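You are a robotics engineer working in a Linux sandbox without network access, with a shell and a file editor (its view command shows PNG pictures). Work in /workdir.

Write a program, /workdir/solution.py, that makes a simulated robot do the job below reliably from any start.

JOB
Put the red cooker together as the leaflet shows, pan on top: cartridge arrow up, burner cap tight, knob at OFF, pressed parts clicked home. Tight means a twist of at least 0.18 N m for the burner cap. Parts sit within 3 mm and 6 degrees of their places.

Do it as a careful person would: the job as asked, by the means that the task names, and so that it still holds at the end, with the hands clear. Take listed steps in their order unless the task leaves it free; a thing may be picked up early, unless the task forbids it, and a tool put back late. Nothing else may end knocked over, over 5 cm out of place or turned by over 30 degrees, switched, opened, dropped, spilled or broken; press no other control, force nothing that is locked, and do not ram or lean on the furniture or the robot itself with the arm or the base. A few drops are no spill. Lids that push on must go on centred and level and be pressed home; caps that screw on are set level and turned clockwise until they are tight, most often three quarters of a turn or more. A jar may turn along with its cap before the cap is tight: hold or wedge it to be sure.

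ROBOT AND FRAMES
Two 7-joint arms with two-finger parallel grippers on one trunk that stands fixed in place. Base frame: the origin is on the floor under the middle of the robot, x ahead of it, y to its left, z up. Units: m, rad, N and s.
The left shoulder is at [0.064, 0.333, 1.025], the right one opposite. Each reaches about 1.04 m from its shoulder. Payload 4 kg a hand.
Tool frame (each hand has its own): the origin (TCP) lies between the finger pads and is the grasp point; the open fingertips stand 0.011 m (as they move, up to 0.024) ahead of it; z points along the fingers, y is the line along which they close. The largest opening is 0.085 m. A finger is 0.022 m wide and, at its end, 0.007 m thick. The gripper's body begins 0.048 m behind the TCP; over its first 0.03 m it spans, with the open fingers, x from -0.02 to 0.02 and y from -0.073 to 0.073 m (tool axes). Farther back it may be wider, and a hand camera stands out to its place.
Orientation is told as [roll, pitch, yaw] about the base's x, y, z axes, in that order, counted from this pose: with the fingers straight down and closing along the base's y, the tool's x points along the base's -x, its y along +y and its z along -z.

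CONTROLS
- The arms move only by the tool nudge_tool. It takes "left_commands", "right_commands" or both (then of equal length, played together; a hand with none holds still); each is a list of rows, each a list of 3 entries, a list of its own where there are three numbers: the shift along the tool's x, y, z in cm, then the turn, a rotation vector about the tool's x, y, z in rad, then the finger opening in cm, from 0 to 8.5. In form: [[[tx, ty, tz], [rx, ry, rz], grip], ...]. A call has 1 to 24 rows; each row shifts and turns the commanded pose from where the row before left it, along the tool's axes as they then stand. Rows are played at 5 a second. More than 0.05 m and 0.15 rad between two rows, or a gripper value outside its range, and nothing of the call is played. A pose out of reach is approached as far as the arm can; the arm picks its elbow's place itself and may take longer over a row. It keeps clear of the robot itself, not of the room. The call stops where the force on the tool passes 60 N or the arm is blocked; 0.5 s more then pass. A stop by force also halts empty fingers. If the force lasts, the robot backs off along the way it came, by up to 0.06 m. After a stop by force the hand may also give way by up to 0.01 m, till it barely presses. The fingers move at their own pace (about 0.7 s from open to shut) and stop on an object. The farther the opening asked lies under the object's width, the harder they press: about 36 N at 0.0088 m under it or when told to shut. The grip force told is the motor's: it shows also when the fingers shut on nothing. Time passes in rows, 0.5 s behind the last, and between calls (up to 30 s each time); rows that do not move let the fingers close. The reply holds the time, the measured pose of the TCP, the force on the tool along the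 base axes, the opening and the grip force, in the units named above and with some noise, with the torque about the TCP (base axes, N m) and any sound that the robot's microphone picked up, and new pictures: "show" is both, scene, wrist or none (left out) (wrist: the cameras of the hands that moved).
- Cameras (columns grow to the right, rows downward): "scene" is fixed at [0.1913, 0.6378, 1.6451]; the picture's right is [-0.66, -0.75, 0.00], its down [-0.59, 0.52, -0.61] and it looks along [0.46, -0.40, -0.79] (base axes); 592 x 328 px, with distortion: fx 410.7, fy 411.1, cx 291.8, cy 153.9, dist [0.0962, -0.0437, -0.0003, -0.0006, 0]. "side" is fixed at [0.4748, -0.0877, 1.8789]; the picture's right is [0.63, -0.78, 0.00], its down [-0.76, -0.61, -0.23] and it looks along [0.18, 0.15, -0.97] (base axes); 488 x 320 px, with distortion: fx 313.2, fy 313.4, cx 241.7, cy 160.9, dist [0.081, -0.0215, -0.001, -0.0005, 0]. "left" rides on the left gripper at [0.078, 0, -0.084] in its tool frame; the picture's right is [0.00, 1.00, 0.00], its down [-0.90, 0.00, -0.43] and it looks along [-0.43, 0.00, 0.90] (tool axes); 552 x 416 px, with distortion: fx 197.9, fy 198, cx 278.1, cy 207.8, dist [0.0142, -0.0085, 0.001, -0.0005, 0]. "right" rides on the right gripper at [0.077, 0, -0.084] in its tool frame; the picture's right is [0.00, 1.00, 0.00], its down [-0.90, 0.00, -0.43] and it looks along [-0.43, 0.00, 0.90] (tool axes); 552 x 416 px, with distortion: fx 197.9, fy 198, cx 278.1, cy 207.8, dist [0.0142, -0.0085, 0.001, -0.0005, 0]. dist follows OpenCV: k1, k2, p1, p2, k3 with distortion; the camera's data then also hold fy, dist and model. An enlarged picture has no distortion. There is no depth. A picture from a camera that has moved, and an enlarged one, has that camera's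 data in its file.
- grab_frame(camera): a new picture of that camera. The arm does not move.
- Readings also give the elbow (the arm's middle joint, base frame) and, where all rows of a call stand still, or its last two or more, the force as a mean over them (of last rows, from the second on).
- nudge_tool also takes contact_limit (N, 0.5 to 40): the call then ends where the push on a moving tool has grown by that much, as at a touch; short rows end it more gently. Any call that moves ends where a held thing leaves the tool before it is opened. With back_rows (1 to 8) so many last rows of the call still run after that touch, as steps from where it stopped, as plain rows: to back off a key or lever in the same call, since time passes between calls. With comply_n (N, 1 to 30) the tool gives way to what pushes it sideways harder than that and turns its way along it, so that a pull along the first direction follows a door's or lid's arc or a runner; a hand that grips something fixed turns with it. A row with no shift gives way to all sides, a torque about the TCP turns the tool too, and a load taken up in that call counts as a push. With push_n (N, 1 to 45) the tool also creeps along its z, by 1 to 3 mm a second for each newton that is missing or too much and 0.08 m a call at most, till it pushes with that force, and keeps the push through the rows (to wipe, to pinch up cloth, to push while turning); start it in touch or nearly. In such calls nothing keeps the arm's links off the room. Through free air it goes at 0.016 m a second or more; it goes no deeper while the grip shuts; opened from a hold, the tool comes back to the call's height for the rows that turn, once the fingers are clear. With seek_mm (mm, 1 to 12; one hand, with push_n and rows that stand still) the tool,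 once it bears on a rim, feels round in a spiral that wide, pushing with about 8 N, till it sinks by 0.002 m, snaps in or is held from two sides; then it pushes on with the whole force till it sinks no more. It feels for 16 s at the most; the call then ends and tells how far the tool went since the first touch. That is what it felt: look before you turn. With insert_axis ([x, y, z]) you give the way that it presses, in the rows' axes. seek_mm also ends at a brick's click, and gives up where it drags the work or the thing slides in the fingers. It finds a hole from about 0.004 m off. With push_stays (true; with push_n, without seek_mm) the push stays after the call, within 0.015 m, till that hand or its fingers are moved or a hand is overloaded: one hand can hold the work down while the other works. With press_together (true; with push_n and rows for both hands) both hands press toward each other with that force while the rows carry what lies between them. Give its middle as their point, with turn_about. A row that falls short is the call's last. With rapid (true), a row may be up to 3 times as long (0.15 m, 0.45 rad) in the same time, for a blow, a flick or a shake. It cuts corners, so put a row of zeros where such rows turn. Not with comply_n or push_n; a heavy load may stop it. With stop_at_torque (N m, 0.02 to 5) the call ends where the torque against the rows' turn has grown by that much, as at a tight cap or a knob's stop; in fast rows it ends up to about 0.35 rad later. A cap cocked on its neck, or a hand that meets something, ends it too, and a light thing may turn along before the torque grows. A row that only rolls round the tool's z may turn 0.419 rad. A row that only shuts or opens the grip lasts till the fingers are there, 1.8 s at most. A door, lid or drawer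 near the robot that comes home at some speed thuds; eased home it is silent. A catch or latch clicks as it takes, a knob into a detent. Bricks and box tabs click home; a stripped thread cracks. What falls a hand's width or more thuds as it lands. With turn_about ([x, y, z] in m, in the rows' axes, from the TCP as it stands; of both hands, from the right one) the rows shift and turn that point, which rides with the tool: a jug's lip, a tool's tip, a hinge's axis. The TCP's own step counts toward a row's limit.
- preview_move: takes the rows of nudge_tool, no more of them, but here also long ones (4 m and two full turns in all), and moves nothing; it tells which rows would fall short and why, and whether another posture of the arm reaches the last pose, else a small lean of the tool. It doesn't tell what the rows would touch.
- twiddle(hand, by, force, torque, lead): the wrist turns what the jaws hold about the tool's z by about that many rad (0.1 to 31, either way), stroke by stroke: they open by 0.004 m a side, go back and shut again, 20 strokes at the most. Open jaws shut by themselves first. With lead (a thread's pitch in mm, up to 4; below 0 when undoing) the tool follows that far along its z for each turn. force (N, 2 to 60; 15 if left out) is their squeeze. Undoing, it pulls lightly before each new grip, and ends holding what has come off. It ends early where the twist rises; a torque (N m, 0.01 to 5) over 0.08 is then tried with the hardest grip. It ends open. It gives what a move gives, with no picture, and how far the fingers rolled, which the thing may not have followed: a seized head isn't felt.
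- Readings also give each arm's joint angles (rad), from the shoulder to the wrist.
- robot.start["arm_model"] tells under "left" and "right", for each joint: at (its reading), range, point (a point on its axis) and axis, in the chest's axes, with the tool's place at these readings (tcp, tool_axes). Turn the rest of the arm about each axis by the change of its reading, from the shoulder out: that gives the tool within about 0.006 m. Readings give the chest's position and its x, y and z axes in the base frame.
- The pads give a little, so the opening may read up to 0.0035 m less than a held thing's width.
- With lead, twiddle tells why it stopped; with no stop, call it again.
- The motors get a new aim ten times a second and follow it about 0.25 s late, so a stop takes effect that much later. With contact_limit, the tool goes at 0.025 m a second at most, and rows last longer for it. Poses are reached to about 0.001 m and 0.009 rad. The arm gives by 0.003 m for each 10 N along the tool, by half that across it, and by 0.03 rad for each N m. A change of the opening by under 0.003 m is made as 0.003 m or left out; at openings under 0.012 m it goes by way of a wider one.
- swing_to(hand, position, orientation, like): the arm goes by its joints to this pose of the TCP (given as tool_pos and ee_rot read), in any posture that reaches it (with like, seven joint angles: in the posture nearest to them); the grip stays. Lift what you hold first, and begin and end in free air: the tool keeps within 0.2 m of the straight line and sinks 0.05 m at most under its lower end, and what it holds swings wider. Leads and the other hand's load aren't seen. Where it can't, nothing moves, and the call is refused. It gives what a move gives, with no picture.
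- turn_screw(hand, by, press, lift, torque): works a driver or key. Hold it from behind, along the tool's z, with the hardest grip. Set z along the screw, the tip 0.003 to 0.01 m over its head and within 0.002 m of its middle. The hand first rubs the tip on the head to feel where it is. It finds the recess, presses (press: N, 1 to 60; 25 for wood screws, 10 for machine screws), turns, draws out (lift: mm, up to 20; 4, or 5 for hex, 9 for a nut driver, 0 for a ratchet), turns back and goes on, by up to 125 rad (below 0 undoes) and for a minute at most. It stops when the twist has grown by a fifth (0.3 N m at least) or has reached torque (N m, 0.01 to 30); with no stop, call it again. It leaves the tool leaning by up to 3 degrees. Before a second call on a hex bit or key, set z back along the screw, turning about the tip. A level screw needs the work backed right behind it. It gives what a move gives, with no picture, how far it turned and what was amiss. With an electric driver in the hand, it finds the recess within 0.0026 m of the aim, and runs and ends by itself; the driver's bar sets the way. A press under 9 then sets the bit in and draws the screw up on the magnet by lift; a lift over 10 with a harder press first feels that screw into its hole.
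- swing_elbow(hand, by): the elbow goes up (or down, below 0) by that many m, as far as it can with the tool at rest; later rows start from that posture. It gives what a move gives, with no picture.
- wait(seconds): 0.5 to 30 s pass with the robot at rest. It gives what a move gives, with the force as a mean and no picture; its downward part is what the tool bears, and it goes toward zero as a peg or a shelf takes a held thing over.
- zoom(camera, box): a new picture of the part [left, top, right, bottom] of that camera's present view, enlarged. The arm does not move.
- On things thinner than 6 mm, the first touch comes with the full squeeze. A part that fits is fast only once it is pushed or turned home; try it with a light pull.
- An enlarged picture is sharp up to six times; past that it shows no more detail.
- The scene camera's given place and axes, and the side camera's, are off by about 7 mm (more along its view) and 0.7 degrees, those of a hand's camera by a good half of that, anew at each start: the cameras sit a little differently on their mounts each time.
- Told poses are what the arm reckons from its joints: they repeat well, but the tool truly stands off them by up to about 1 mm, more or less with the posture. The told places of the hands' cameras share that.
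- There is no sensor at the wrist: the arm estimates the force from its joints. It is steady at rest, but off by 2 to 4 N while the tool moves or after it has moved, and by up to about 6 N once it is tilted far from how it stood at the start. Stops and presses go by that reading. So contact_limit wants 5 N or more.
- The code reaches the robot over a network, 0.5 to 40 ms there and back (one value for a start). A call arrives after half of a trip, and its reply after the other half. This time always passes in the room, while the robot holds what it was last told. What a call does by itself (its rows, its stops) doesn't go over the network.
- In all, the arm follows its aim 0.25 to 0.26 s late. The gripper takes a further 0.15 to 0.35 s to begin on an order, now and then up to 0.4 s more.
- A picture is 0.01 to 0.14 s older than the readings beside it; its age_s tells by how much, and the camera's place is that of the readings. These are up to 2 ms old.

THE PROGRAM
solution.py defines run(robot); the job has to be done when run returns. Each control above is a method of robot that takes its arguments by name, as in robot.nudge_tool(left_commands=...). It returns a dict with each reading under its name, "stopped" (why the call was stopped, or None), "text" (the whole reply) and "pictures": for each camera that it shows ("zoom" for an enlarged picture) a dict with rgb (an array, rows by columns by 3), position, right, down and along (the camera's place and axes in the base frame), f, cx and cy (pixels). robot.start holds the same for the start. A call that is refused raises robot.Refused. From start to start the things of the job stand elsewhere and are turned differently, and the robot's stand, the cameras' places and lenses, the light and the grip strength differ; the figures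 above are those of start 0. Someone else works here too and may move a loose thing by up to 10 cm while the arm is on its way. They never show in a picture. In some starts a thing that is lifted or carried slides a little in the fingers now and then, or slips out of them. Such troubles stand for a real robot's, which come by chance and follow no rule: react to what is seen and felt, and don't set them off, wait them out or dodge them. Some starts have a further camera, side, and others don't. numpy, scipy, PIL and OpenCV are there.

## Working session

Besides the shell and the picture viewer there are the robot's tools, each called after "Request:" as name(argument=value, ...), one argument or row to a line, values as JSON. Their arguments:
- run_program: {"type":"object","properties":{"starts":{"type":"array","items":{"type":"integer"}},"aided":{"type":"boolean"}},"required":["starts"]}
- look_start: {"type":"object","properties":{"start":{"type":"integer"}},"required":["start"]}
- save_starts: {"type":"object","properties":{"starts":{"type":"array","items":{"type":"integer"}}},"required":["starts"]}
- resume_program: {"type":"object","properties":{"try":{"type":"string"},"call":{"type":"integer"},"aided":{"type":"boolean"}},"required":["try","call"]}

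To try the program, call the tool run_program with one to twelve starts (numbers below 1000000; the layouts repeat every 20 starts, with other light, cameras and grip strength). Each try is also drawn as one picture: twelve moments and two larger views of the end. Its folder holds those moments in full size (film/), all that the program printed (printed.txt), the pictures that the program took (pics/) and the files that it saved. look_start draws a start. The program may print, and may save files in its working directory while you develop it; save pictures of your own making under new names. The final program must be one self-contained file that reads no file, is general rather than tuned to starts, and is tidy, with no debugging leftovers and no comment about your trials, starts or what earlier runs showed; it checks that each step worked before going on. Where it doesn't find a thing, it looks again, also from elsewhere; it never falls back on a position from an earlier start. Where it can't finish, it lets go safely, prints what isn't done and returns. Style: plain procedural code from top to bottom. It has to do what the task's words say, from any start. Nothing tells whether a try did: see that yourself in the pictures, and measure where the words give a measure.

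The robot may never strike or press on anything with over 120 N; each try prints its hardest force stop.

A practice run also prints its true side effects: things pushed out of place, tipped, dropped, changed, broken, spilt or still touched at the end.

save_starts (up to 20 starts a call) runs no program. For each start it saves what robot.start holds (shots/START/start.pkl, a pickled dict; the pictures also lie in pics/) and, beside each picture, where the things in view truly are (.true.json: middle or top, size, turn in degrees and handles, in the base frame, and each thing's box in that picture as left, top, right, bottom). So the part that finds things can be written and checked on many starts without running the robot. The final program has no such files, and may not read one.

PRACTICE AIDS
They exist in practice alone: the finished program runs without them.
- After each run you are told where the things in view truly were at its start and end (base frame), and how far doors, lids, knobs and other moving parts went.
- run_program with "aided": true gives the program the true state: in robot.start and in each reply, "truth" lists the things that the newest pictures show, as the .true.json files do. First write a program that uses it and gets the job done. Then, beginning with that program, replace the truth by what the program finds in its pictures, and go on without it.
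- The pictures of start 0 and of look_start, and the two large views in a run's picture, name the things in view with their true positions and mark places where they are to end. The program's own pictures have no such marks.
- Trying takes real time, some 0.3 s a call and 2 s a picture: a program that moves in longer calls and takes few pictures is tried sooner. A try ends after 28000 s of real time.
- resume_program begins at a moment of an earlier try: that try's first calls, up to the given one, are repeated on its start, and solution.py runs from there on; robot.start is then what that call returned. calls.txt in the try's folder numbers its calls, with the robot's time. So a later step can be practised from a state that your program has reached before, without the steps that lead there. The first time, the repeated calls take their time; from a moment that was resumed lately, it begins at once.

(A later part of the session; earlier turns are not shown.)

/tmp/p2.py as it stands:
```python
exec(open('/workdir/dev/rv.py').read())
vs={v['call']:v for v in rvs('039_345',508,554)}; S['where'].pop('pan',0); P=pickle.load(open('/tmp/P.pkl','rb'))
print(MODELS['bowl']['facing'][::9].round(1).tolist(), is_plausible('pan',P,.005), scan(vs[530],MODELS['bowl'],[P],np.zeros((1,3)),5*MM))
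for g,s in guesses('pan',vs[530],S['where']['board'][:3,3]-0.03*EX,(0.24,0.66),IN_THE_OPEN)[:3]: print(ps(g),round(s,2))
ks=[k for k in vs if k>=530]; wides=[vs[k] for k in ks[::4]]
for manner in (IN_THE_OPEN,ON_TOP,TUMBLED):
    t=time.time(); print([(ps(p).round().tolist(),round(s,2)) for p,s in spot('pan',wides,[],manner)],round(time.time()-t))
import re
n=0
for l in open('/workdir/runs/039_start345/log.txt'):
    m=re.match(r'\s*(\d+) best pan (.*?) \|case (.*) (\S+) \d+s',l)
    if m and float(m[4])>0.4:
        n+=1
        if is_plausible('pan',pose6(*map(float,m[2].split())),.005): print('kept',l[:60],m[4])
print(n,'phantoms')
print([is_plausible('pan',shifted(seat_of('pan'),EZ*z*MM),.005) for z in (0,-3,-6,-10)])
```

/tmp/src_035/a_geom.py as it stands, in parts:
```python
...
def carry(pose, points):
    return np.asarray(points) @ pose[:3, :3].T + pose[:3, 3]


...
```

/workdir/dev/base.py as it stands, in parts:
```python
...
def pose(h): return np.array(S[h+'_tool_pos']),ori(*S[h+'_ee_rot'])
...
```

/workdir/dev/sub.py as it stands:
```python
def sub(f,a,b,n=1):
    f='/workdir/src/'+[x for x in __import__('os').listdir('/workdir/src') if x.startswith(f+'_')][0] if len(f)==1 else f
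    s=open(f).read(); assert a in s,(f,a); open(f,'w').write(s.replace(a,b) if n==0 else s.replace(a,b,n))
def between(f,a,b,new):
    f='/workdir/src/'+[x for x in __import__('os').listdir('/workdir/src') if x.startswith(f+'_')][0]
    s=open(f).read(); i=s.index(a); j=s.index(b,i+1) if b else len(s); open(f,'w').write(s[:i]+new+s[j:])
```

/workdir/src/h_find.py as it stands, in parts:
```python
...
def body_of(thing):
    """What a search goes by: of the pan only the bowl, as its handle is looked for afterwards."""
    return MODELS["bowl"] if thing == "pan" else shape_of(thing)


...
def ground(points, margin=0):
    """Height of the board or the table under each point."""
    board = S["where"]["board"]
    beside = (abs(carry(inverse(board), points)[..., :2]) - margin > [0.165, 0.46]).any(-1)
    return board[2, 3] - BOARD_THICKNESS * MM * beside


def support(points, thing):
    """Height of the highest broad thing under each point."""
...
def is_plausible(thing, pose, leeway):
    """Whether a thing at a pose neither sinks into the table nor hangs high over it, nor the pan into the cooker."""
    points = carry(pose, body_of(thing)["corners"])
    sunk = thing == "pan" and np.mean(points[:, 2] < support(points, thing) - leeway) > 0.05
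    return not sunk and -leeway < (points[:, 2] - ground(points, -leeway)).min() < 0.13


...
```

```bash
cd /workdir; cat src/j_plan.py src/e_parts.py
```

```text
# ---------------------------------------------------------------- grips and seats

def grips(width, tips, tilts, turns=(0,), seats=True, cost=0, base=STILL):
    """Ways to hold a part: the middle of the finger tips at `tips` (mm), the tool tilted about the closing line."""
    found = []
    for tilt, side, yaw in itertools.product(tilts, (0, np.pi), turns):
        axes = turn(EY * tilt * DEG) @ FINGERS_DOWN @ turn(EZ * side)
        pose = spin(yaw * DEG) @ base @ frame(np.array(tips) * MM - axes[:, 2] * finger_tip(width * MM), axes)
        found.append({"pose": pose, "width": width * MM, "seats": seats, "cost": cost + (tilt / 30) ** 2 * (abs(tilt) <= 30)})
    return found


def side_grips(width, lowest, past, tilts, **more):
    """Grips on a round part that may be lying: the pads end `lowest` over its foot and `past` beyond its axis."""
    return [grip for tilt in tilts for grip in
            grips(width, (10 * abs(np.cos(tilt * DEG)) - past, 0, lowest + 10 * np.sin(tilt * DEG)), [tilt], **more)]


def end_grips(length, pasts, **more):
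    """Grips on both ends of a lying part."""
    base = frame(EZ * length * MM / 2, LENGTHWISE)
    return [grip for past in pasts for grip in grips(length, (0, 0, -past), [0], base=base, seats=False, cost=8 / past, **more)]


def corner_grips(kind, slant):
    """Grips on a lying round part from corner to corner. It may swing into line, and is then held by its least width."""
    axes = LENGTHWISE @ turn(EZ * slant * DEG)
    corners, least = MODELS[kind]["corners"] @ axes, np.ptp(MODELS[kind]["corners"][:, 0])
    low, high = (corners[abs(corners[:, 1] - end) < 0.3 * MM].mean(0) for end in np.sort(corners[:, 1])[[0, -1]])
    (askew, width, _), base = abs(high - low) / MM, frame(axes @ (low + high) / 2, axes)
    return [{**grip, "least": least} for aside in (-3, 0, 3) if askew < 15
            for grip in grips(width, (aside, 0, -3.5), (-26, -13, 0, 13, 26), base=base, seats=False,
                              cost=askew / 3 + abs(aside))]


def flat_grips(width, base):
    """Grips on two edges of a prong that lies flat. Only the slanting ones can stand it up."""
    return [grip for side, (tilt, out, down), (spare, cost) in itertools.product(
                (-1, 1), ((35, 6.4, 8), (45, 4.9, 7.8), (55, 3.8, 7), (90, -1.2, 0)), ((0, 2), (0.9, 4)))
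            for grip in grips(width, (side * (out + spare), 0, -down), [side * tilt], base=base, seats=tilt < 90, cost=cost)]


def wall_grips(tilts, **more):
    """Grips on the pan's wall, all round but for the handle."""
    return [grip for tilt in tilts for grip in
            grips(5, (-14 * np.tan(tilt * DEG), 0, 0), [tilt], AROUND[4:-3] - 90, base=PAN_WALL, **more)]


AROUND, LENGTHWISE = np.arange(0, 360, 15), np.array([EY, EZ, EX]).T
PRONG_EDGES = frame((-0.45 * MM, 0, 42.2 * MM), turn(EY * 4.9 * DEG)) @ spin(-np.pi / 2)
PRONG_NECK = frame((7.2 * MM, 0, 20.5 * MM), turn(EY * 2.4 * DEG)) @ spin(-np.pi / 2)
PAN_WALL = frame((0, 57.4 * MM, 42 * MM), turn(EX * -2.8 * DEG))
GRIPS = {"pin": grips(12, (0, 0, 19), (0, 15)) + side_grips(12, 13, 5, (35, 45, 55), cost=1) + end_grips(40, (5, 2.5))
         + [grip for lowest, cost in ((9, 0), (-8, 2), (20, 2))
            for grip in side_grips(12, lowest, 5, (70, 90, 110), seats=False, cost=cost)],
         "drum": grips(52, (0, 0, 8), (0, 10, 20)) + side_grips(52, 2, 13, (45, 60, 90, 135), seats=False) + end_grips(26, [2]),
         "cap": grips(55.6, (0, 0, 4), [0]) + side_grips(55.6, 2, 10, (10, 20, 45), seats=False),
         "plate": grips(11, (74, 0, 4), [0], [45]) + grips(11, (74, 0, 6), (-12, 12), [45], cost=2),
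         "prong": grips(4, (10, 0, 25), range(-30, 31, 10)) + grips(4, (8, 0, 28), (-60, -45, 45, 60), seats=False, cost=3)
         + grips(65.3, (0, 0, -5.5), range(-18, 19, 6), base=PRONG_EDGES, cost=1)
         + flat_grips(65.3, PRONG_EDGES) + flat_grips(46.6, PRONG_NECK),
         "cartridge": grips(65, (-10, 0, 56), [90], AROUND) + grips(65, (-8, 0, 56), (60, 75, 105, 120), AROUND[::2], cost=0.5),
         "hood": grips(15.4, (0, 0, 49), [0]) + grips(15.4, (0, 0, 52), (-25, -12, 12, 25)),
         "lever": grips(18, (0, 0, 7), (0, 12, 24)) + side_grips(18, 2, 8, (35, 45, 55, 70, 90, 110), seats=False)
         + side_grips(18, 2, 8, [135], seats=False, cost=2) + end_grips(24, (8, 4)),
         "knob": grips(10, (0, 0, 15.5), [0]) + grips(10, (0, 0, 18), (-24, -12, 12, 24)) + end_grips(28, [10], turns=AROUND[::2])
         + side_grips(32, 1.5, 10, (10, 30), seats=False, turns=AROUND)
         + side_grips(32, 1.5, 14, (45, 60, 90, 135), seats=False, turns=AROUND),
         "pan": wall_grips((-30, -15, 0, 15, 30)) + wall_grips((-55, -42, 42, 55), seats=False, cost=2)
         + grips(65.5, (0, 0, 42), [0], AROUND[5:-4:2], False, 3, frame(EZ * 32.75 * MM, LENGTHWISE))}
ROUND, PRESSED = ("pin", "drum", "cap", "lever"), ("pin", "lever", "knob")
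# Turns about its own axis that leave a part as it was.
SAME = {**dict.fromkeys(ROUND, AROUND), "plate": (0, 90, 180, 270)}
# How far the tool may be twisted off a grip for the pick (degrees); the part falls into line.
SKEWS = {"pin": (0, -10, 10, -20, 20, -30, 30), "lever": (0, -10, 10, -20, 20)}
REGRIP_COST = 6


def spare_grips(kind):
    """Second-rate grips for tight places: the usual ones off centre or less deep, and those from corner to corner."""
    step, shallow = (22 if kind == "cartridge" else 5) * MM, (0 if kind == "prong" else 2.5) * MM
    found = [{**grip, "pose": grip["pose"] @ frame((k * step, 0, -back)), "cost": grip["cost"] + 2 * abs(k) + back / MM}
             for grip in GRIPS[kind] for k in (-1, 0, 1) for back in {0, shallow}]
    return found + [grip for slant in range(-60, 61, 6) if kind in SKEWS for grip in corner_grips(kind, slant)]


def seat(x, y, z, yaw=0):
    return frame((x * MM, y * MM, z * MM)) @ spin(yaw * DEG)


# Each part's place on the case, how far over it (mm) the part comes free, and how far over it the part has found its way in.
SEATS = {"pin": (seat(*SOCKET, 40.3), 9, 5), "drum": (seat(*BURNER, 45.5), 38, 6), "cap": (seat(*BURNER, 72.2), 11, 7),
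         "plate": (seat(*BURNER, 50), 36, 6),
         **{name: (seat(*BURNER, 53, yaw) @ seat(67, 0, 0), 9, 6) for name, yaw in zip(PRONGS, (-45, -135, 45, 135))},
         "cartridge": (seat(85, BAY_AXIS, 48.6) @ frame(axes=turn(EY * -np.pi / 2)), 45, 5),
         "hood": (seat(17.5, BAY_AXIS + 0.3, 40.1), 42, 3.5), "lever": (seat(*LOCK_PEG, 62.5), 13, 8),
         "knob": (seat(*KNOB_PEG, 62.5, 180), 13, 8), "pan": (seat(*BURNER, 98, 110), 6, 6)}


def seat_of(thing):
    """Where a part is to go; the prongs follow the plate's play in the case."""
    on_plate = thing in PRONGS and "plate" in S["seated"]
    return S["where"]["case"] @ (S["seated"]["plate"] @ inverse(SEATS["plate"][0]) if on_plate else STILL) @ SEATS[thing][0]


def alike(thing, pose):
    """The poses in which a part looks the same; a round part that leans is counted from its level diameter."""
    if kind_of(thing) in ROUND and abs(pose[2, 2]) < 0.995:
        pose = pose @ spin(bearing(pose[2, :2]))
    return np.array([pose @ spin(yaw * DEG) for yaw in SAME.get(kind_of(thing), (0,))])


# ---------------------------------------------------------------- planning a pick and place

def backed(pose, distance):
    """The tool pose drawn back, as nearly upward as the pads' faces allow."""
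    return shifted(pose, distance * unit(EZ - pose[2, 1] * pose[:3, 1]))


def pose_costs(hand, poses, width, rise):
    """How awkward each tool pose is; endless where it is out of reach or in the ground."""
    margin = np.minimum(reach_margin(hand, poses), reach_margin(hand, poses + frame(EZ * rise) - STILL) + 0.1)
    costs = np.where(margin > 0, 1.5 * (1 - margin) ** 2 + 2 * (1 + poses[:, 2, 2]) + (poses[:, 2, 1] / 0.25) ** 2, np.inf)
    able = poses[np.isfinite(costs)]
    points = hand_shape(width)["corners"] @ able[:, :3, :3].transpose(0, 2, 1) + able[:, None, :3, 3]
    costs[np.isfinite(costs)] += np.where((points[..., 2] > ground(points) + 0.3 * MM).all(1), 0, np.inf)
    return costs


def pick_poses(thing, poses, grip):
    """Tool poses that take the part at any of its poses, the grips they end in, and how much they are skewed."""
    skews = np.array(SKEWS.get(thing, [0]) if abs(grip["pose"][2, 1]) < 0.1 else [0]) * DEG
    picks = (poses @ grip["pose"])[:, None] @ np.array([spin(skew) for skew in skews])
    return picks.reshape(-1, 4, 4), np.tile(abs(skews), len(poses))


def clearest(poses, costs, extra, width, things, limit):
    """The cheapest of the poses once crowding is counted in: cost, index and the opening to come and go with."""
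    best = (limit, None, None)
    for k in np.argsort(costs)[:24]:
        if costs[k] >= best[0]:
            break
        shut = gap(hand_shape(width), poses[k], things, 7 * MM, 0.3 * MM)
        for spare in (8 * MM, 5.5 * MM, 3.5 * MM) if shut > 1.5 * MM else ():
            wide, room = min(width + 2 * (spare + extra[k]), 0.085), min(shut, spare - MM)
            for distance in (0, 0.01, 0.025, 0.045):
                if room > 1.5 * MM:
                    room = min(room, gap(hand_shape(wide), backed(poses[k], distance), things, 7 * MM, 0.3 * MM))
            if room > 1.5 * MM:
                best = min(best, (costs[k] + 14 * MM / room - 2, k, wide), key=lambda item: item[0])
            if room >= spare - MM - 1e-9:
                break
    return best


def plan_move(thing, goals, later, choices, things, limit, tries=60):
    """The easiest way to take a part to a goal by one of the (hand, grip) choices; `later` is what each goal leaves to do."""
    starts, options, best = alike(thing, S["where"][thing]), [], {"cost": limit}
    for hand, grip in choices:
        picks, skews = pick_poses(thing, starts, grip)
        pick_costs = pose_costs(hand, picks, grip["width"], 0.02) + 4 * skews + 0.3 * (hand != S["hand"])
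        if np.isfinite(pick_costs.min()):
            place_costs = pose_costs(hand, goals @ grip["pose"], grip["width"], 0.04) + grip["cost"] + later
            options.append((pick_costs.min() + place_costs.min(), hand, grip, picks, skews, pick_costs, place_costs))
    for bound, hand, grip, picks, skews, pick_costs, place_costs in sorted(options, key=lambda option: option[0])[:tries]:
        if bound >= best["cost"]:
            break
        extra = 12 * MM * np.tan(skews) + grip["width"] / 2 * (1 / np.cos(skews) - 1)
        pick_cost, i, wide = clearest(picks, pick_costs, extra, grip["width"], things, best["cost"] - place_costs.min())
        if i is not None:
            cost, j, release = clearest(goals @ grip["pose"], place_costs + pick_cost, np.zeros(len(goals)),
                                        grip["width"], things, best["cost"])
            if j is not None:
                best = {"cost": cost, "hand": hand, "grip": grip, "pick": picks[i], "wide": wide, "goal": goals[j],
                        "release": release}
    return best


def free_spots(thing, things):
    """Some open places on the board, well apart."""
    board, radius = S["where"]["board"], min(shape_of(thing)["radius"], 0.055)
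    spots = grid(np.arange(-0.14, 0.1, 0.015), np.arange(-0.44, 0.45, 0.015), [0])
    inland = np.min(np.array([0.165, 0.46]) - abs(spots[:, :2]), axis=1)
    spots = carry(board, spots)
    room = cKDTree(things.data[::5, :2]).query(spots[:, :2])[0] - radius
    merit = np.minimum(room, 0.05) + 0.5 * np.minimum(inland, 0.06) - 0.1 * np.linalg.norm(spots - middle_of(thing), axis=1)
    chosen = []
    for k in np.argsort(-merit):
        if room[k] > 0.012 and inland[k] > radius + 0.01 and all(np.linalg.norm(spots[k] - other) > 0.045 for other in chosen):
            chosen.append(spots[k])
    return chosen[:16]


def rests_for(thing, things):
    """Poses in which a part may be put down to be taken anew."""
    kind, shape = kind_of(thing), shape_of(thing)
    turns = {"prong": yaws(12) + ON_EITHER_FACE[::3], "cartridge": lying(12, 6), "knob": yaws(12) + lying(8, 2),
             "pan": yaws(12) + lying(8, 4)[1::2],
             **dict.fromkeys(("pin", "drum", "lever"), yaws(12) + lying(12))}.get(kind, yaws(12))
    rests = [shifted(resting(shape, axes), place) for place in free_spots(thing, things) for axes in turns]
    points, footprints = cloud(shape)[::len(cloud(shape)) // 600 + 1], cKDTree(things.data[::5, :2])
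    return np.array([pose for pose in rests
                     if footprints.query(carry(pose, points)[:, :2], distance_upper_bound=0.012)[0].min() > 0.012])


def work_left(thing, rests, goals, later, choices, things, limit):
    """For each rest, about what it costs to take the part on from there to one of the goals."""
    left = np.full(len(rests), np.inf)
    for hand, grip in choices:
        costs = pose_costs(hand, goals @ grip["pose"], grip["width"], 0.04) + grip["cost"] + later + REGRIP_COST
        cost = clearest(goals @ grip["pose"], costs, np.zeros(len(goals)), grip["width"], things, limit)[0]
        if cost < limit:
            costs = cost + pose_costs(hand, rests @ grip["pose"], grip["width"], 0.02)
            better = np.flatnonzero(costs < np.minimum(left, limit))
            points = carry(grip["pose"], cloud(hand_shape(grip["width"]))[::50])
            points = points @ rests[better, :3, :3].transpose(0, 2, 1) + rests[better, None, :3, 3]
            roomy = better[(things.query(points, distance_upper_bound=0.02)[0] > 0.02).all(1)]
            left[roomy] = costs[roomy]
    if kind_of(thing) in ROUND:
        group = np.unique(np.round(rests[:, :3, 2:].reshape(-1, 6), 3) + 0, axis=0, return_inverse=True)[1].ravel()
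        left = np.array([left[group == k].min() for k in group])
    return left


def plan(thing):
    """The next move for a part: to its seat, or to a rest where it can be taken better. None if there is no way."""
    things, every = obstacles(thing), list(itertools.product(HANDS, GRIPS[kind_of(thing)]))
    goals, choices = alike(thing, seat_of(thing)), [(hand, grip) for hand, grip in every if grip["seats"]]
    best, later = {**plan_move(thing, goals, 0, choices, things, 75), "seats": True}, 0
    rests = rests_for(thing, things) if best["cost"] > REGRIP_COST + 2 else ()
    for moves in (1, 2, 3):
        if len(rests) == 0 or len(goals) == 0 or best["cost"] < REGRIP_COST * moves + 2:
            break
        later = work_left(thing, rests, goals, later, choices, things, best["cost"] - 1)
        goals, later, choices = rests[np.isfinite(later)], later[np.isfinite(later)], every
        found = plan_move(thing, goals, later, choices, things, best["cost"]) if len(goals) else best
        best = {**found, "seats": False} if found["cost"] < best["cost"] else best
    return best if "hand" in best else None


def plan_shift(thing):
    """Any way at all to take a part out of a tight place and put it down in the open."""
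    things, choices = obstacles(thing), list(itertools.product(HANDS, spare_grips(kind_of(thing))))
    rests = rests_for(thing, things)
    found = plan_move(thing, rests, 0, choices, things, 60, len(choices)) if len(rests) else {}
    return {**found, "seats": False} if "hand" in found else None


def lies_under_something(thing):
    """Whether a small part, lifted straight up, would catch on another."""
    shape, middle = shape_of(thing), middle_of(thing)
    points = middle + 0.93 * (carry(S["where"][thing], cloud(shape)) - middle) + 0.01 * EZ
    return thing in PRESSED and any(hidden(points, middle + 10 * EZ, *other).any() for other in others_than(thing))


def plan_rake(thing):
    """A way to draw a small part out of a tight place between the open fingers. Only loose parts may be nudged."""
    shape, middle = shape_of(thing), middle_of(thing)
    points = carry(S["where"][thing], shape["corners"])
    if thing in PRONGS and S["where"][thing][2, 2] > 0.9:
        return None
    things, fixed = obstacles(thing), obstacles(thing, *set(SEATS) - set(PRONGS))
    footprints, ways = cKDTree(fixed.data[:, :2]), []
    steps = np.arange(-2, 3)
    for hand, yaw, tilt, aside in itertools.product(HANDS, AROUND * DEG, steps * 13 * DEG, steps * 3.5 * MM):
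        level = S["where"]["board"][:3, :3] @ turn(EZ * yaw)
        axes, wide = level @ turn(EY * tilt) @ FINGERS_DOWN, 2 * abs((points - middle) @ level[:, 1]).max() + 7 * MM
        tips = np.r_[middle[:2], points[:, 2].min() + MM + 8.5 * MM * abs(np.sin(tilt))] + aside * level[:, 0]
        first = frame(tips - finger_tip(0.012) * axes[:, 2], axes)
        if wide > 0.085 or reach_margin(hand, first) < 0.1 or gap(hand_shape(wide), first, things, 2 * MM, 0.3 * MM) < 1.5 * MM:
            continue
        start = min(gap(hand_shape(wide), backed(first, distance), things, 6 * MM, 0.3 * MM)
                    for distance in (0, 0.01, 0.025, 0.045))
        for sign in (-1, 1):
            room, cost = start, abs(aside) / (7 * MM) + pose_costs(hand, first[None], wide, 0.02)[0]
            for distance in sign * np.arange(1, 11) * 0.01:
                last, end = shifted(first, distance * level[:, 1]), middle + distance * level[:, 1]
                room = min(room, gap(hand_shape(wide), last, fixed, 6 * MM, 0.3 * MM))
                if room < 1.5 * MM or reach_margin(hand, last) < 0 or ground(end) != ground(middle):
                    break
                cost += 0.2 + (gap(hand_shape(wide), last, things, 2 * MM, 0) < 2 * MM)
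                if abs(distance) > 0.025 and footprints.query(end[:2])[0] > shape["radius"] + 8 * MM:
                    ways.append({"cost": cost + 14 * MM / room, "hand": hand, "wide": wide, "first": first, "last": last})
                    break
    return min(ways, key=lambda way: way["cost"], default=None)


# ---------------------------------------------------------------- the cooker's parts (mm)
# A part's z runs along its axis, from its foot. The case and the board have x to their back and y to their left.

WOOD, GREEN, RED, ORANGE, GOLD, BLUE, DARK, LIGHT = range(8)
BURNER, SOCKET, LOCK_PEG, KNOB_PEG, BAY_AXIS = (0, 55), (-36.5, 55), (-79.6, -65.7), (-77.1, -117.2), -95
DECK, WELL_FLOOR, BOARD_THICKNESS, LEAFLET_FOOT = 60.8, 39.4, 12, 215
RACK = [(-5.5 + 45 * k, 205) for k in range(4)]

PEG = turned((3.9, DECK), (3.9, 71), (2.5, 74.6)) + outline((3.9, DECK), (3.9, 71)) + rings((2.5, 74.6))
CASE = (block((-102, 102), (-42, 150), (7, WELL_FLOOR)) + block((-60, 60), (-100, 100), (0, 7))
        + block((-102, -86), (-42, 150), (7, DECK)) + block((86, 102), (-42, 150), (7, DECK))
        + block((-86, 86), (141, 150), (7, DECK)) + block((-86, 86), (-42, -31), (7, DECK))
        + block((-102, -56.5), (-150, -42), (7, DECK)) + block((92.5, 102), (-150, -42), (7, DECK))
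        + block((-56.5, 92.5), (-150, -148), (7, 46)) + block((-56.5, 92.5), (-148, -142), (7, 38))
        + block((-56.5, 92.5), (-48, -42), (7, 38)) + block((-56.5, 92.5), (-150, -42), (7, 11))
        + loop(*[(x, y, DECK) for x, y in ((92.5, -150), (101.7, -150), (101.7, 150), (-101.7, 150),
                                           (-101.7, -150), (-56.5, -150), (-56.5, -42), (92.5, -42))])
        + oblong((-86, 86), (-31, 141), DECK) + oblong((-86, 86), (-31, 141), WELL_FLOOR)
        + oblong((-101.7, 101.7), (-150, 150), 7)
        + [piece for x in (-101.7, 101.7) for y in (-150, 150) for piece in line((x, y, 7), (x, y, DECK))]
        + at(turned((22, WELL_FLOOR), (22, 45)) + turned((9, 45), (9, 67), (7, 71)) + turned((4, 71), (4, 81), (3, 83))
             + outline((9, 45), (9, 67)) + outline((4, 71), (4, 81))
             + rings((22, WELL_FLOOR), (22, 45.3), (7, 71), (3, 83)), (*BURNER, 0))
        + at(turned((9.2, WELL_FLOOR), (9.2, 48.5)) + outline((9.2, WELL_FLOOR), (9.2, 48))
             + rings((8.7, 49), (7.5, 49)), (*SOCKET, 0))
        + at(PEG, (*LOCK_PEG, 0)) + at(PEG, (*KNOB_PEG, 0))
        + painted(RED, line((97, -145, DECK), (97, 146, DECK), (-97, 146, DECK), (-97, -145, DECK))
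                  + line((-65, -145, DECK), (-65, -37, DECK), (90, -37, DECK)))
        + painted(LIGHT, oblong((-65, 65), (-10, 120), WELL_FLOOR)))

BOARD = (block((-165, 165), (-460, 460), (-BOARD_THICKNESS, 0)) + oblong((-165, 165), (-460, 460), 0)
         + painted(WOOD, oblong((-155, 155), (-450, 450), 0))
         + painted(GREEN, oblong((-180, 180), (-475, 475), -BOARD_THICKNESS)))
FIXTURES = ([piece for x, y in RACK for piece in block((x - 5.5, x + 5.5), (y - 30, y + 9), (0, 10))]
            + at(turned((10.5, 0), (10.5, 14)), (-61, 210, 0))
            + [piece for y in (-279, -214) for piece in block((-124, -48), (y - 6, y + 6), (0, 36))])
LEAFLET_SIDE = solid([(x, y, z) for x, z in ((228, 0), (228, 45), (300, 250), (310, 0)) for y in (-300, 300)])

PIN = (turned((4.8, 0), (6, 2), (6, 32), (4.1, 35)) + turned((1.2, 35), (1.2, 40))
       + outline((4.8, 0), (6, 2), (6, 32), (4.1, 35)) + outline((1.2, 35), (1.2, 40)) + rings((4.8, 0), (4.1, 35), (1.2, 40))
       + painted(LIGHT, rings((6, 6), (6, 17), (6, 28), (3, 35))))
DRUM = (turned((26, 0), (26, 26)) + outline((26, 0), (26, 25)) + rings((26, 0), (25.6, 26), (9.7, 26), (9.7, 0))
        + painted(LIGHT, rings((18, 26), (18, 0), (26, 13))))
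DRUM_SLOTS = turned((26, 0), (26, 26)) + rings((26, 17), (26, 20))
CAP = (turned((26.7, 0), (27.8, 1), (27.8, 14.5), (3, 16.5)) + outline((27.7, 1), (27.7, 14))
       + rings((27.7, 1), (27.7, 12.5), (27.3, 14.8))
       + painted(GOLD, rings((21, 15.5), (10, 16.5), (18, 0))))
LEVER = (turned((9, 0), (9, 24)) + outline((9, 0.5), (9, 23.5)) + rings((8.6, 0), (4.6, 0), (8.6, 24), (9, 14.8))
         + painted(BLUE, rings((9, 4), (9, 20), (5, 24), (7, 0))))
KNOB = (turned((16, 0), (16, 14)) + outline((16, 0.8), (16, 13)) + rings((15.9, 0.7), (15.8, 13.2), (4.6, 0))
        + block((-14.9, 14.9), (-4.8, 4.8), (14, 27.3)) + oblong((-14.7, 14.7), (-4.6, 4.6), 27.2)
        + [piece for x in (-14.7, 14.7) for y in (-4.7, 4.7) for piece in line((x, y, 15), (x, y, 26))]
        + oblong((2, 16), (-1.8, 1.8), 28) + line((16.2, -1.8, 28), (16.2, -1.8, 6)) + line((16.2, 1.8, 28), (16.2, 1.8, 6))
        + painted(DARK, rings((16, 7), (11, 0)) + line((-13, 0, 27.4), (0, 0, 27.4)) + line((-15, 0, 16), (-15, 0, 25)))
        + painted(LIGHT, line((3, 0, 28), (15, 0, 28)) + line((16.2, 0, 26), (16.2, 0, 8))))

FLANGE = [(93, -86, 15), (93, 86, 15), (91, 91, 15), (86, 93, 15)]
SLOT = (block((60, 97), (-5.5, 5.5), (0, 12)) + oblong((63, 94), (-2.5, 2.5), 12) + oblong((60, 97), (-5.5, 5.5), 12))
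PLATE = (round_about(block((80, 93), (-90, 90), (13, 15)) + block((79, 83), (-80, 80), (0, 14)) + line(*FLANGE), 4)
         + round_about(solid([(r * np.cos(a), r * np.sin(a), z) for r in (48, 80) for a in (-0.2, 0.2) for z in (0, 2.5)]), 16)
         + round_about(block((36, 83), (36, 83), (0, 2.5)) + block((70, 83), (-40, 40), (0, 2.5)), 4)
         + round_about(SLOT, 4, 45) + rings((47.2, 2.5)) + painted(DARK, oblong((-87, 87), (-87, 87), 15) + rings((56, 2.5))))

PRONG_SIDE = [(-4, 0), (-4, 15), (-10, 15), (-10, 0), (-16, 0), (-16, 26), (-33, 39), (-33, 45), (24, 45), (27, 50), (33, 50),
              (30, 15), (26, 15), (26, 0)]
PRONG = (sheet_metal([(-16, 15), (30, 15), (32.5, 45), (-16, 45)], 2)
         + sheet_metal([(-16, 26), (-16, 45), (-33, 45), (-33, 39)], 2)
         + sheet_metal([(24, 45), (27, 50), (33, 50), (32.5, 45)], 2)
         + block((-16, -10), (-2, 2), (0, 15)) + block((-4, 26), (-2, 2), (0, 15))
         + [piece for y in (-2, 2) for piece in loop(*[(x, y, z) for x, z in PRONG_SIDE])]
         + [piece for x, z in PRONG_SIDE for piece in line((x, -1.5, z), (x, 1.5, z)) * 2]
         + painted(LIGHT, line((-32, 0, 45), (22, 0, 45)) + line((-10, -2, 28), (24, -2, 28)) + line((-10, 2, 28), (24, 2, 28))))

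ARROW = [(0, -3.3, 5), (0, -3.3, 77.5), (-1.3, -9.5, 77.5), (0, 0, 98.3), (-1.3, 9.5, 77.5), (0, 3.3, 77.5), (0, 3.3, 5)]
CARTRIDGE = (turned((32.5, 0), (32.5, 104), (14, 121)) + turned((14, 121), (16.3, 126)) + turned((2, 126), (2, 135))
             + outline((32.5, 0), (32.5, 103.7)) + outline((2, 127), (2, 135))
             + rings((32.5, 0), (32.5, 4.3), (32.5, 98.4), (16.3, 125.4))
             + painted(ORANGE, rings((32.5, 9), (32.5, 94)))
             + at(line(*ARROW) + painted(LIGHT, line((0, 0, 6), (0, 0, 92))), (32.5, 0, 0)))

# The hood's two ends differ only in their lower edges: one is cut out.
HOOD_ENDS = (block((-72.3, 72.3), (-50.8, 50.8), (24, 47)) + block((70, 72.3), (-50.8, 50.8), (0, 47))
             + block((-70.1, 72.3), (-50.8, -48), (0, 47)) + block((-70.1, 72.3), (48, 50.8), (0, 47))
             + line((72.3, -50.8, 0), (72.3, 50.8, 0)) + line((-72.3, -50.8, 24), (-72.3, 50.8, 24)))
HOOD = (HOOD_ENDS + block((-21.5, 21.5), (-7.7, 7.7), (47, 62.5)) + oblong((-21.5, 21.5), (-7.7, 7.7), 62)
        + oblong((-21.5, 21.5), (-7.7, 7.7), 47) + oblong((-72.3, 72.3), (-50.8, 50.8), 47)
        + [piece for y in (-50.8, 50.8) for piece in
           line((-72.3, y, 47), (-72.3, y, 24), (-70.1, y, 24), (-70.1, y, 0), (72.3, y, 0), (72.3, y, 47))]
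        + painted(RED, oblong((-62, 62), (-41, 41), 47) + line((72.3, -40, 8), (72.3, 40, 8)))
        + painted(DARK, line((-18, 0, 62.5), (18, 0, 62.5))))

BOWL = (turned((55, 0), (56, 3))
        + round_about(solid([(r * np.cos(a), r * np.sin(a), z) for r, z in ((55.4, 0), (57, 0), (57.7, 65.5), (60.2, 65.5))
                             for a in (-np.pi / 24, np.pi / 24)]), 24)
        + rings((60.2, 65.5), (57.1, 65.5), (56.9, 1), (54.7, 3.1)) + outline((56.9, 1), (60.2, 65.5)))
HANDLE = at(turned((8.4, 0), (10.5, 45), (10.5, 112)) + outline((8.4, 0), (10.5, 45), (10.5, 112)) + rings((10.5, 112))
            + painted(DARK, rings((9.5, 25), (10.5, 50), (10.5, 75), (10.5, 100))), (57.4, 0, 57.4), (0, 74.2, 0))

# Each shape, and how far apart (mm) its edges are sampled.
SHAPES = {"case": (CASE, 5), "board": (BOARD, 12), "fixtures": (FIXTURES + LEAFLET_SIDE, 5), "pin": (PIN, 1.5), "drum": (DRUM, 3),
          "cap": (CAP, 3), "plate": (PLATE, 4), "prong": (PRONG, 2), "cartridge": (CARTRIDGE, 4), "hood": (HOOD, 4),
          "lever": (LEVER, 1.5), "knob": (KNOB, 2), "pan": (BOWL + HANDLE, 5), "handle": (HANDLE, 3),
          "bowl": (BOWL + painted(LIGHT, rings((57.9, 18), (59.4, 48))), 5)}
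MODELS = {kind: model(*shape) for kind, shape in SHAPES.items()}
MODELS["fixtures"]["fine within"] = 0.33
# Polished parts mirror their surroundings: they show their own colour only where they face up, and not in the hand.
MODELS.update({kind: {**MODELS[kind], "facing": spot_normals(MODELS[kind])} for kind in ("drum", "prong", "bowl")})
# What tells one end of a part from the other.
END_MARKS = {"hood": model(HOOD_ENDS, 2), "drum": model(DRUM_SLOTS, 2)}
```

```bash
cd /workdir; cat dev/sub.py; python3 - <<'E'
exec(open('/workdir/dev/sub.py').read())
between('h','def is_plausible','def grounded','''def is_plausible(thing, pose, leeway):
    """Whether a thing at a pose neither sinks into the table nor hangs high over it. The pan cannot lie on the cooker."""
    points = carry(pose, body_of(thing)["corners"])
    sunk = thing == "pan" and np.mean(points[:, 2] < support(points, thing) - leeway) > 0.05
    highest = 0.02 if thing == "pan" and pose[2, 2] < 0.6 else 0.13
    return not sunk and -leeway < (points[:, 2] - ground(points, -leeway)).min() < highest


''')
E
sed -n '/^def is_plausible/,/^def ways_round/p' src/h_find.py; python3 dev/build.py "dict(state='/workdir/dev/state_507.pkl')"; time python3 /tmp/p2.py
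```

```text
def sub(f,a,b,n=1):
    f='/workdir/src/'+[x for x in __import__('os').listdir('/workdir/src') if x.startswith(f+'_')][0] if len(f)==1 else f
    s=open(f).read(); assert a in s,(f,a); open(f,'w').write(s.replace(a,b) if n==0 else s.replace(a,b,n))
def between(f,a,b,new):
    f='/workdir/src/'+[x for x in __import__('os').listdir('/workdir/src') if x.startswith(f+'_')][0]
    s=open(f).read(); i=s.index(a); j=s.index(b,i+1) if b else len(s); open(f,'w').write(s[:i]+new+s[j:])
def is_plausible(thing, pose, leeway):
    """Whether a thing at a pose neither sinks into the table nor hangs high over it. The pan cannot lie on the cooker."""
    points = carry(pose, body_of(thing)["corners"])
    sunk = thing == "pan" and np.mean(points[:, 2] < support(points, thing) - leeway) > 0.05
    highest = 0.02 if thing == "pan" and pose[2, 2] < 0.6 else 0.13
    return not sunk and -leeway < (points[:, 2] - ground(points, -leeway)).min() < highest


def grounded(thing, finds, leeway):
    return best_first(found for found in finds if is_plausible(thing, found[0], leeway))


def ways_round(thing, pose, views):
2093 lines
[[1.0, -0.0, -0.0], [0.0, 1.0, -0.0], [-1.0, -0.0, -0.0], [-0.0, -1.0, -0.0], [1.0, -0.0, -0.0], [0.0, 1.0, -0.0], [-1.0, -0.0, -0.0], [-0.0, -1.0, -0.0], [1.0, -0.0, -0.0]] True [[0.6097]]
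[ 671.  -468.1  796.5   78.6  -74.7  -63.9] 0.52
[ 607.8 -485.1  796.5  -78.6   74.7  -63.9] 0.52
[ 504.1 -511.3  796.5   86.5   30.    28.3] 0.48
[([505.0, -508.0, 788.0, -18.0, 80.0, -82.0], 0.59), ([672.0, -466.0, 801.0, -90.0, 14.0, 115.0], 0.55), ([608.0, -492.0, 807.0, 98.0, -54.0, 106.0], 0.25), ([620.0, -472.0, 801.0, -114.0, -70.0, 40.0], 0.15)] 4
[([714.0, 102.0, 848.0, 1.0, 1.0, 136.0], 0.3)] 4
[] 11
28 phantoms
[np.True_, np.True_, np.True_, False]
real	0m22.183s
user	0m27.646s
sys	0m0.362s
```

Request:
resume_program(
  try="035_start345",
  call=507,
)

```text
start 345: the program ran to its end; ended at 1484 s after 214 calls; force stops 0; side effects: none; picture: runs/040_start345/film.png
truly, at the start (base frame, m): red cooker case middle [0.685, 0.073, 0.794], turned -90.0 degrees; burner drum middle [0.596, 0.484, 0.765], turned -37.0 degrees; square drip plate middle [0.747, 0.438, 0.759], turned -90.0 degrees; pan prong middle [0.816, 0.283, 0.777], turned -90.0 degrees; pan prong middle [0.771, 0.284, 0.777], turned -90.0 degrees; pan prong middle [0.726, 0.284, 0.777], turned -90.0 degrees; pan prong middle [0.681, 0.284, 0.777], turned -90.0 degrees; short orange cartridge middle [0.598, -0.184, 0.786], turned 180.0 degrees; cartridge hood middle [0.758, -0.167, 0.783], turned 90.0 degrees; little custard pan middle [0.653, -0.343, 0.801], turned 178.0 degrees; spark pin middle [0.613, 0.251, 0.758], turned -129.0 degrees; burner cap middle [0.598, 0.402, 0.76], turned -93.0 degrees; pointer knob middle [0.648, 0.297, 0.766], turned -176.0 degrees; lever grip middle [0.591, 0.326, 0.761], turned -151.0 degrees; cooker board middle [0.685, 0.078, 0.763], turned -90.0 degrees
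truly, at the end (base frame, m): red cooker case middle [0.685, 0.073, 0.794], turned -90.0 degrees; burner drum middle [0.686, 0.128, 0.811], turned -73.0 degrees; square drip plate middle [0.686, 0.128, 0.809], turned -90.0 degrees; pan prong middle [0.64, 0.175, 0.83], turned 135.0 degrees; pan prong middle [0.734, 0.175, 0.83], turned 44.0 degrees; pan prong middle [0.639, 0.081, 0.83], turned -136.0 degrees; pan prong middle [0.734, 0.08, 0.83], turned -46.0 degrees; cartridge hood middle [0.703, -0.02, 0.823], turned -90.0 degrees; little custard pan middle [0.599, -0.417, 0.781], turned -173.0 degrees; spark pin middle [0.648, 0.128, 0.812], turned -132.0 degrees; burner cap middle [0.685, 0.128, 0.832], turned -113.0 degrees; pointer knob middle [0.607, -0.044, 0.828], turned -90.0 degrees; lever grip middle [0.605, 0.009, 0.826], turned -169.0 degrees
Not done: pan
['pan FAILED']
```

```bash
cd /workdir; cut -c1-190 runs/040_start345/log.txt | grep -v "^ *[0-9]* hold" | head -120; ls runs/040_start345/dbg | head -50
```

```text
 512 best pan 650.7 -362.6 785.8 -27.1 27.6 167.7 |case -31.8 -435.8 33.6 -27.1 27.6 168.0 0.15 1s pic 1
 512 best pan 655.5 -363.4 787.2 -23.2 33.3 175.8 |case -27.1 -436.6 35.0 -23.2 33.3 176.1 0.16 1s pic 2
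 516 spot pan 585.8 -227.9 783.5 21.0 22.0 113.8 [0.27, 0.25, 0.18] 0.31 3s
 520 best pan 560.2 -180.7 794.1 -39.4 10.5 51.6 |case -123.2 -254.4 42.0 -39.4 10.5 51.9 0.13 1s pic 3
 520 best pan 560.2 -180.7 794.1 -39.4 10.5 51.6 |case -123.2 -254.4 42.0 -39.4 10.5 51.9 0.13 1s pic 4
 520 spot pan False [] 0 0s
 520 spot pan 585.2 -227.7 783.0 19.9 22.3 112.5 [0.26, 0.16, 0.15] 0.29 3s
 546 spot pan 669.1 -469.3 796.9 -85.8 15.4 113.5 [0.26, 0.26, 0.12] 0.57 4s
 551 best pan 668.0 -470.0 796.5 -87.9 13.2 112.6 |case -14.0 -543.2 44.3 -87.9 13.2 112.9 0.60 1s pic 5
 551 PLAN pan ('right', 'rest 650.2 -289.1 752.0 0.0 0.0 -150.0', 'cost 9.2', 'tilt 15', 'w 5/21/21', 'lean 73') 3s
 556   took pan False w 21.2 t=1028
 562 best pan 675.6 -456.1 795.4 -86.9 13.3 124.5 |case -6.4 -529.2 43.2 -86.9 13.3 124.8 0.63 1s pic 6
 562 PLAN pan ('right', 'rest 639.2 -316.7 752.0 0.0 0.0 0.0', 'cost 8.8', 'tilt 30', 'w 5/21/21', 'lean 57') 3s
 567   took pan False w 22.0 t=1062
 572 best pan 673.8 -424.1 796.5 -87.0 13.3 110.0 |case -8.4 -497.2 44.3 -87.0 13.3 110.2 0.65 1s pic 7
 572 PLAN pan ('right', 'rest 650.2 -289.1 752.0 0.0 0.0 -150.0', 'cost 9.7', 'tilt 15', 'w 5/21/21', 'lean 72') 3s
 577   took pan False w 22.0 t=1092
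 582 best pan 680.4 -418.3 795.3 -86.9 13.2 124.3 |case -1.9 -491.4 43.1 -86.9 13.2 124.5 0.68 1s pic 8
 582 PLAN pan ('right', 'rest 639.2 -316.7 752.0 0.0 0.0 0.0', 'cost 8.8', 'tilt 30', 'w 5/21/21', 'lean 57') 3s
 582 RAKE pan None 0s
 586   took pan False w 31.6 t=1122
 591 best pan 677.0 -413.5 795.7 -87.2 12.9 107.6 |case -5.3 -486.5 43.5 -87.2 12.9 107.8 0.63 1s pic 9
 591 PLAN pan ('right', 'rest 609.2 -316.5 752.0 0.0 0.0 0.0', 'cost 9.8', 'tilt 15', 'w 5/21/21', 'lean 72') 3s
 591 RAKE pan None 0s
 596   took pan False w 19.1 t=1153
 602 best pan 682.4 -409.9 795.2 -87.0 13.1 124.8 |case 0.1 -482.9 43.0 -87.0 13.1 125.1 0.66 1s pic 10
 602 PLAN pan ('right', 'rest 654.2 -316.7 752.0 0.0 0.0 0.0', 'cost 8.8', 'tilt 30', 'w 5/21/21', 'lean 57') 3s
 602 RAKE pan None 0s
 606   took pan False w 31.9 t=1184
 611 best pan 680.0 -413.3 795.3 -87.0 13.0 109.1 |case -2.3 -486.4 43.1 -87.0 13.0 109.3 0.63 1s pic 11
 611 PLAN pan ('right', 'rest 609.2 -316.5 752.0 0.0 0.0 0.0', 'cost 9.8', 'tilt 15', 'w 5/21/21', 'lean 72') 3s
 611 RAKE pan None 0s
 616   took pan False w 20.0 t=1214
 622 best pan 688.1 -408.8 795.3 -87.0 13.1 123.4 |case 5.8 -481.9 43.1 -87.0 13.1 123.7 0.68 1s pic 12
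 622 PLAN pan ('right', 'rest 654.2 -316.7 752.0 0.0 0.0 0.0', 'cost 9.0', 'tilt 30', 'w 5/21/21', 'lean 57') 3s
 622 RAKE pan None 0s
 630     nudge_tool {'contact_limit': 8} F [-2.5  0.2  0.4] w 29.6 | stopped in row 3 : TOUCH
 633   took pan False w 29.6 t=1263
 638 best pan 687.4 -411.3 795.4 -87.0 13.2 114.9 |case 5.1 -484.3 43.2 -87.0 13.2 115.2 0.65 1s pic 13
 638 PLAN pan ('right', 'rest 609.2 -316.5 752.0 0.0 0.0 0.0', 'cost 9.5', 'tilt 15', 'w 5/21/21', 'lean 72') 3s
 638 RAKE pan None 0s
 646     nudge_tool {'contact_limit': 8} F [-1.7  0.7  3.7] w 20.9 | 
 649   took pan False w 20.9 t=1297
 655 best pan 607.9 -341.8 791.7 35.7 7.5 -62.1 |case -74.7 -415.3 39.5 35.7 7.5 -61.9 0.14 1s pic 14
 655 best pan 670.9 -405.2 792.7 -86.4 47.9 114.9 |case -11.4 -478.3 40.6 -86.4 47.9 115.1 0.20 1s pic 15
 659 spot pan 684.6 -429.7 795.6 -86.8 13.3 124.8 [0.22, 0.22, 0.21] 0.67 3s
 663 best pan 684.6 -430.7 796.4 -87.4 13.4 124.5 |case 2.4 -503.7 44.3 -87.4 13.4 124.8 0.62 1s pic 16
 663 PLAN pan ('right', 'rest 654.2 -316.7 752.0 0.0 0.0 0.0', 'cost 8.8', 'tilt 30', 'w 5/21/21', 'lean 58') 3s
 663 RAKE pan None 0s
 668   took pan False w 21.2 t=1351
 673 best pan 688.6 -413.7 795.5 -89.4 22.5 134.1 |case 6.4 -486.7 43.3 -89.4 22.4 134.4 0.35 1s pic 17
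 673 best pan 687.9 -412.2 795.7 -87.0 13.8 139.6 |case 5.6 -485.2 43.5 -87.0 13.8 139.9 0.68 1s pic 18
 673 PLAN pan ('right', 'rest 654.2 -316.7 752.0 0.0 0.0 0.0', 'cost 8.5', 'tilt 15', 'w 5/21/21', 'lean 72') 3s
 673 RAKE pan None 0s
 677   took pan False w 22.0 t=1378
 682 best pan 657.4 -398.8 796.4 -87.5 17.7 142.7 |case -24.9 -472.0 44.2 -87.5 17.7 143.0 0.67 1s pic 19
 682 PLAN pan ('right', 'rest 538.0 403.9 752.0 0.0 0.0 0.0', 'cost 8.6', 'tilt 30', 'w 5/21/21', 'lean 58') 3s
 682 RAKE pan None 0s
 685   took pan False w 20.9 t=1400
 691 best pan 642.0 -456.2 798.3 -104.2 80.4 43.7 |case -40.1 -529.5 46.1 -104.1 80.4 44.0 0.17 1s pic 20
 691 best pan 610.8 -369.1 811.8 150.0 71.1 55.5 |case -71.7 -442.6 59.7 150.0 71.1 55.9 0.28 1s pic 21
 695 spot pan 664.2 -398.0 796.1 -86.9 17.9 160.5 [0.35, 0.21, 0.19] 0.71 2s
 699 best pan 664.0 -398.7 796.2 -86.8 17.8 160.4 |case -18.4 -471.9 44.0 -86.8 17.8 160.7 0.68 1s pic 22
 699 PLAN pan ('right', 'rest 630.4 -363.1 752.0 0.0 0.0 120.0', 'cost 8.3', 'tilt 15', 'w 5/21/21', 'lean 72') 2s
 699 RAKE pan None 0s
 703   took pan False w 28.4 t=1444
 708 best pan 639.9 -391.5 796.2 -87.1 19.5 156.6 |case -42.5 -464.7 44.0 -87.1 19.5 156.9 0.69 1s pic 23
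 708 PLAN pan ('right', 'rest 635.2 -289.0 752.0 0.0 0.0 -150.0', 'cost 8.4', 'tilt 15', 'w 5/21/21', 'lean 72') 2s
 708 RAKE pan None 0s
 716     nudge_tool {'contact_limit': 8} F [-1.6  1.3  3.3] w 21.5 | 
 719   took pan False w 20.9 t=1476
 719 ===== pan False call 719 t=1476 real 537
 721 END real 546 cpu 111 mem 187
001_pan.jpg
002_pan.jpg
003_pan.jpg
004_pan.jpg
005_pan.jpg
006_pan.jpg
007_pan.jpg
008_pan.jpg
009_pan.jpg
010_pan.jpg
011_pan.jpg
012_pan.jpg
013_pan.jpg
014_pan.jpg
015_pan.jpg
016_pan.jpg
017_pan.jpg
018_pan.jpg
019_pan.jpg
020_pan.jpg
021_pan.jpg
022_pan.jpg
023_pan.jpg
```

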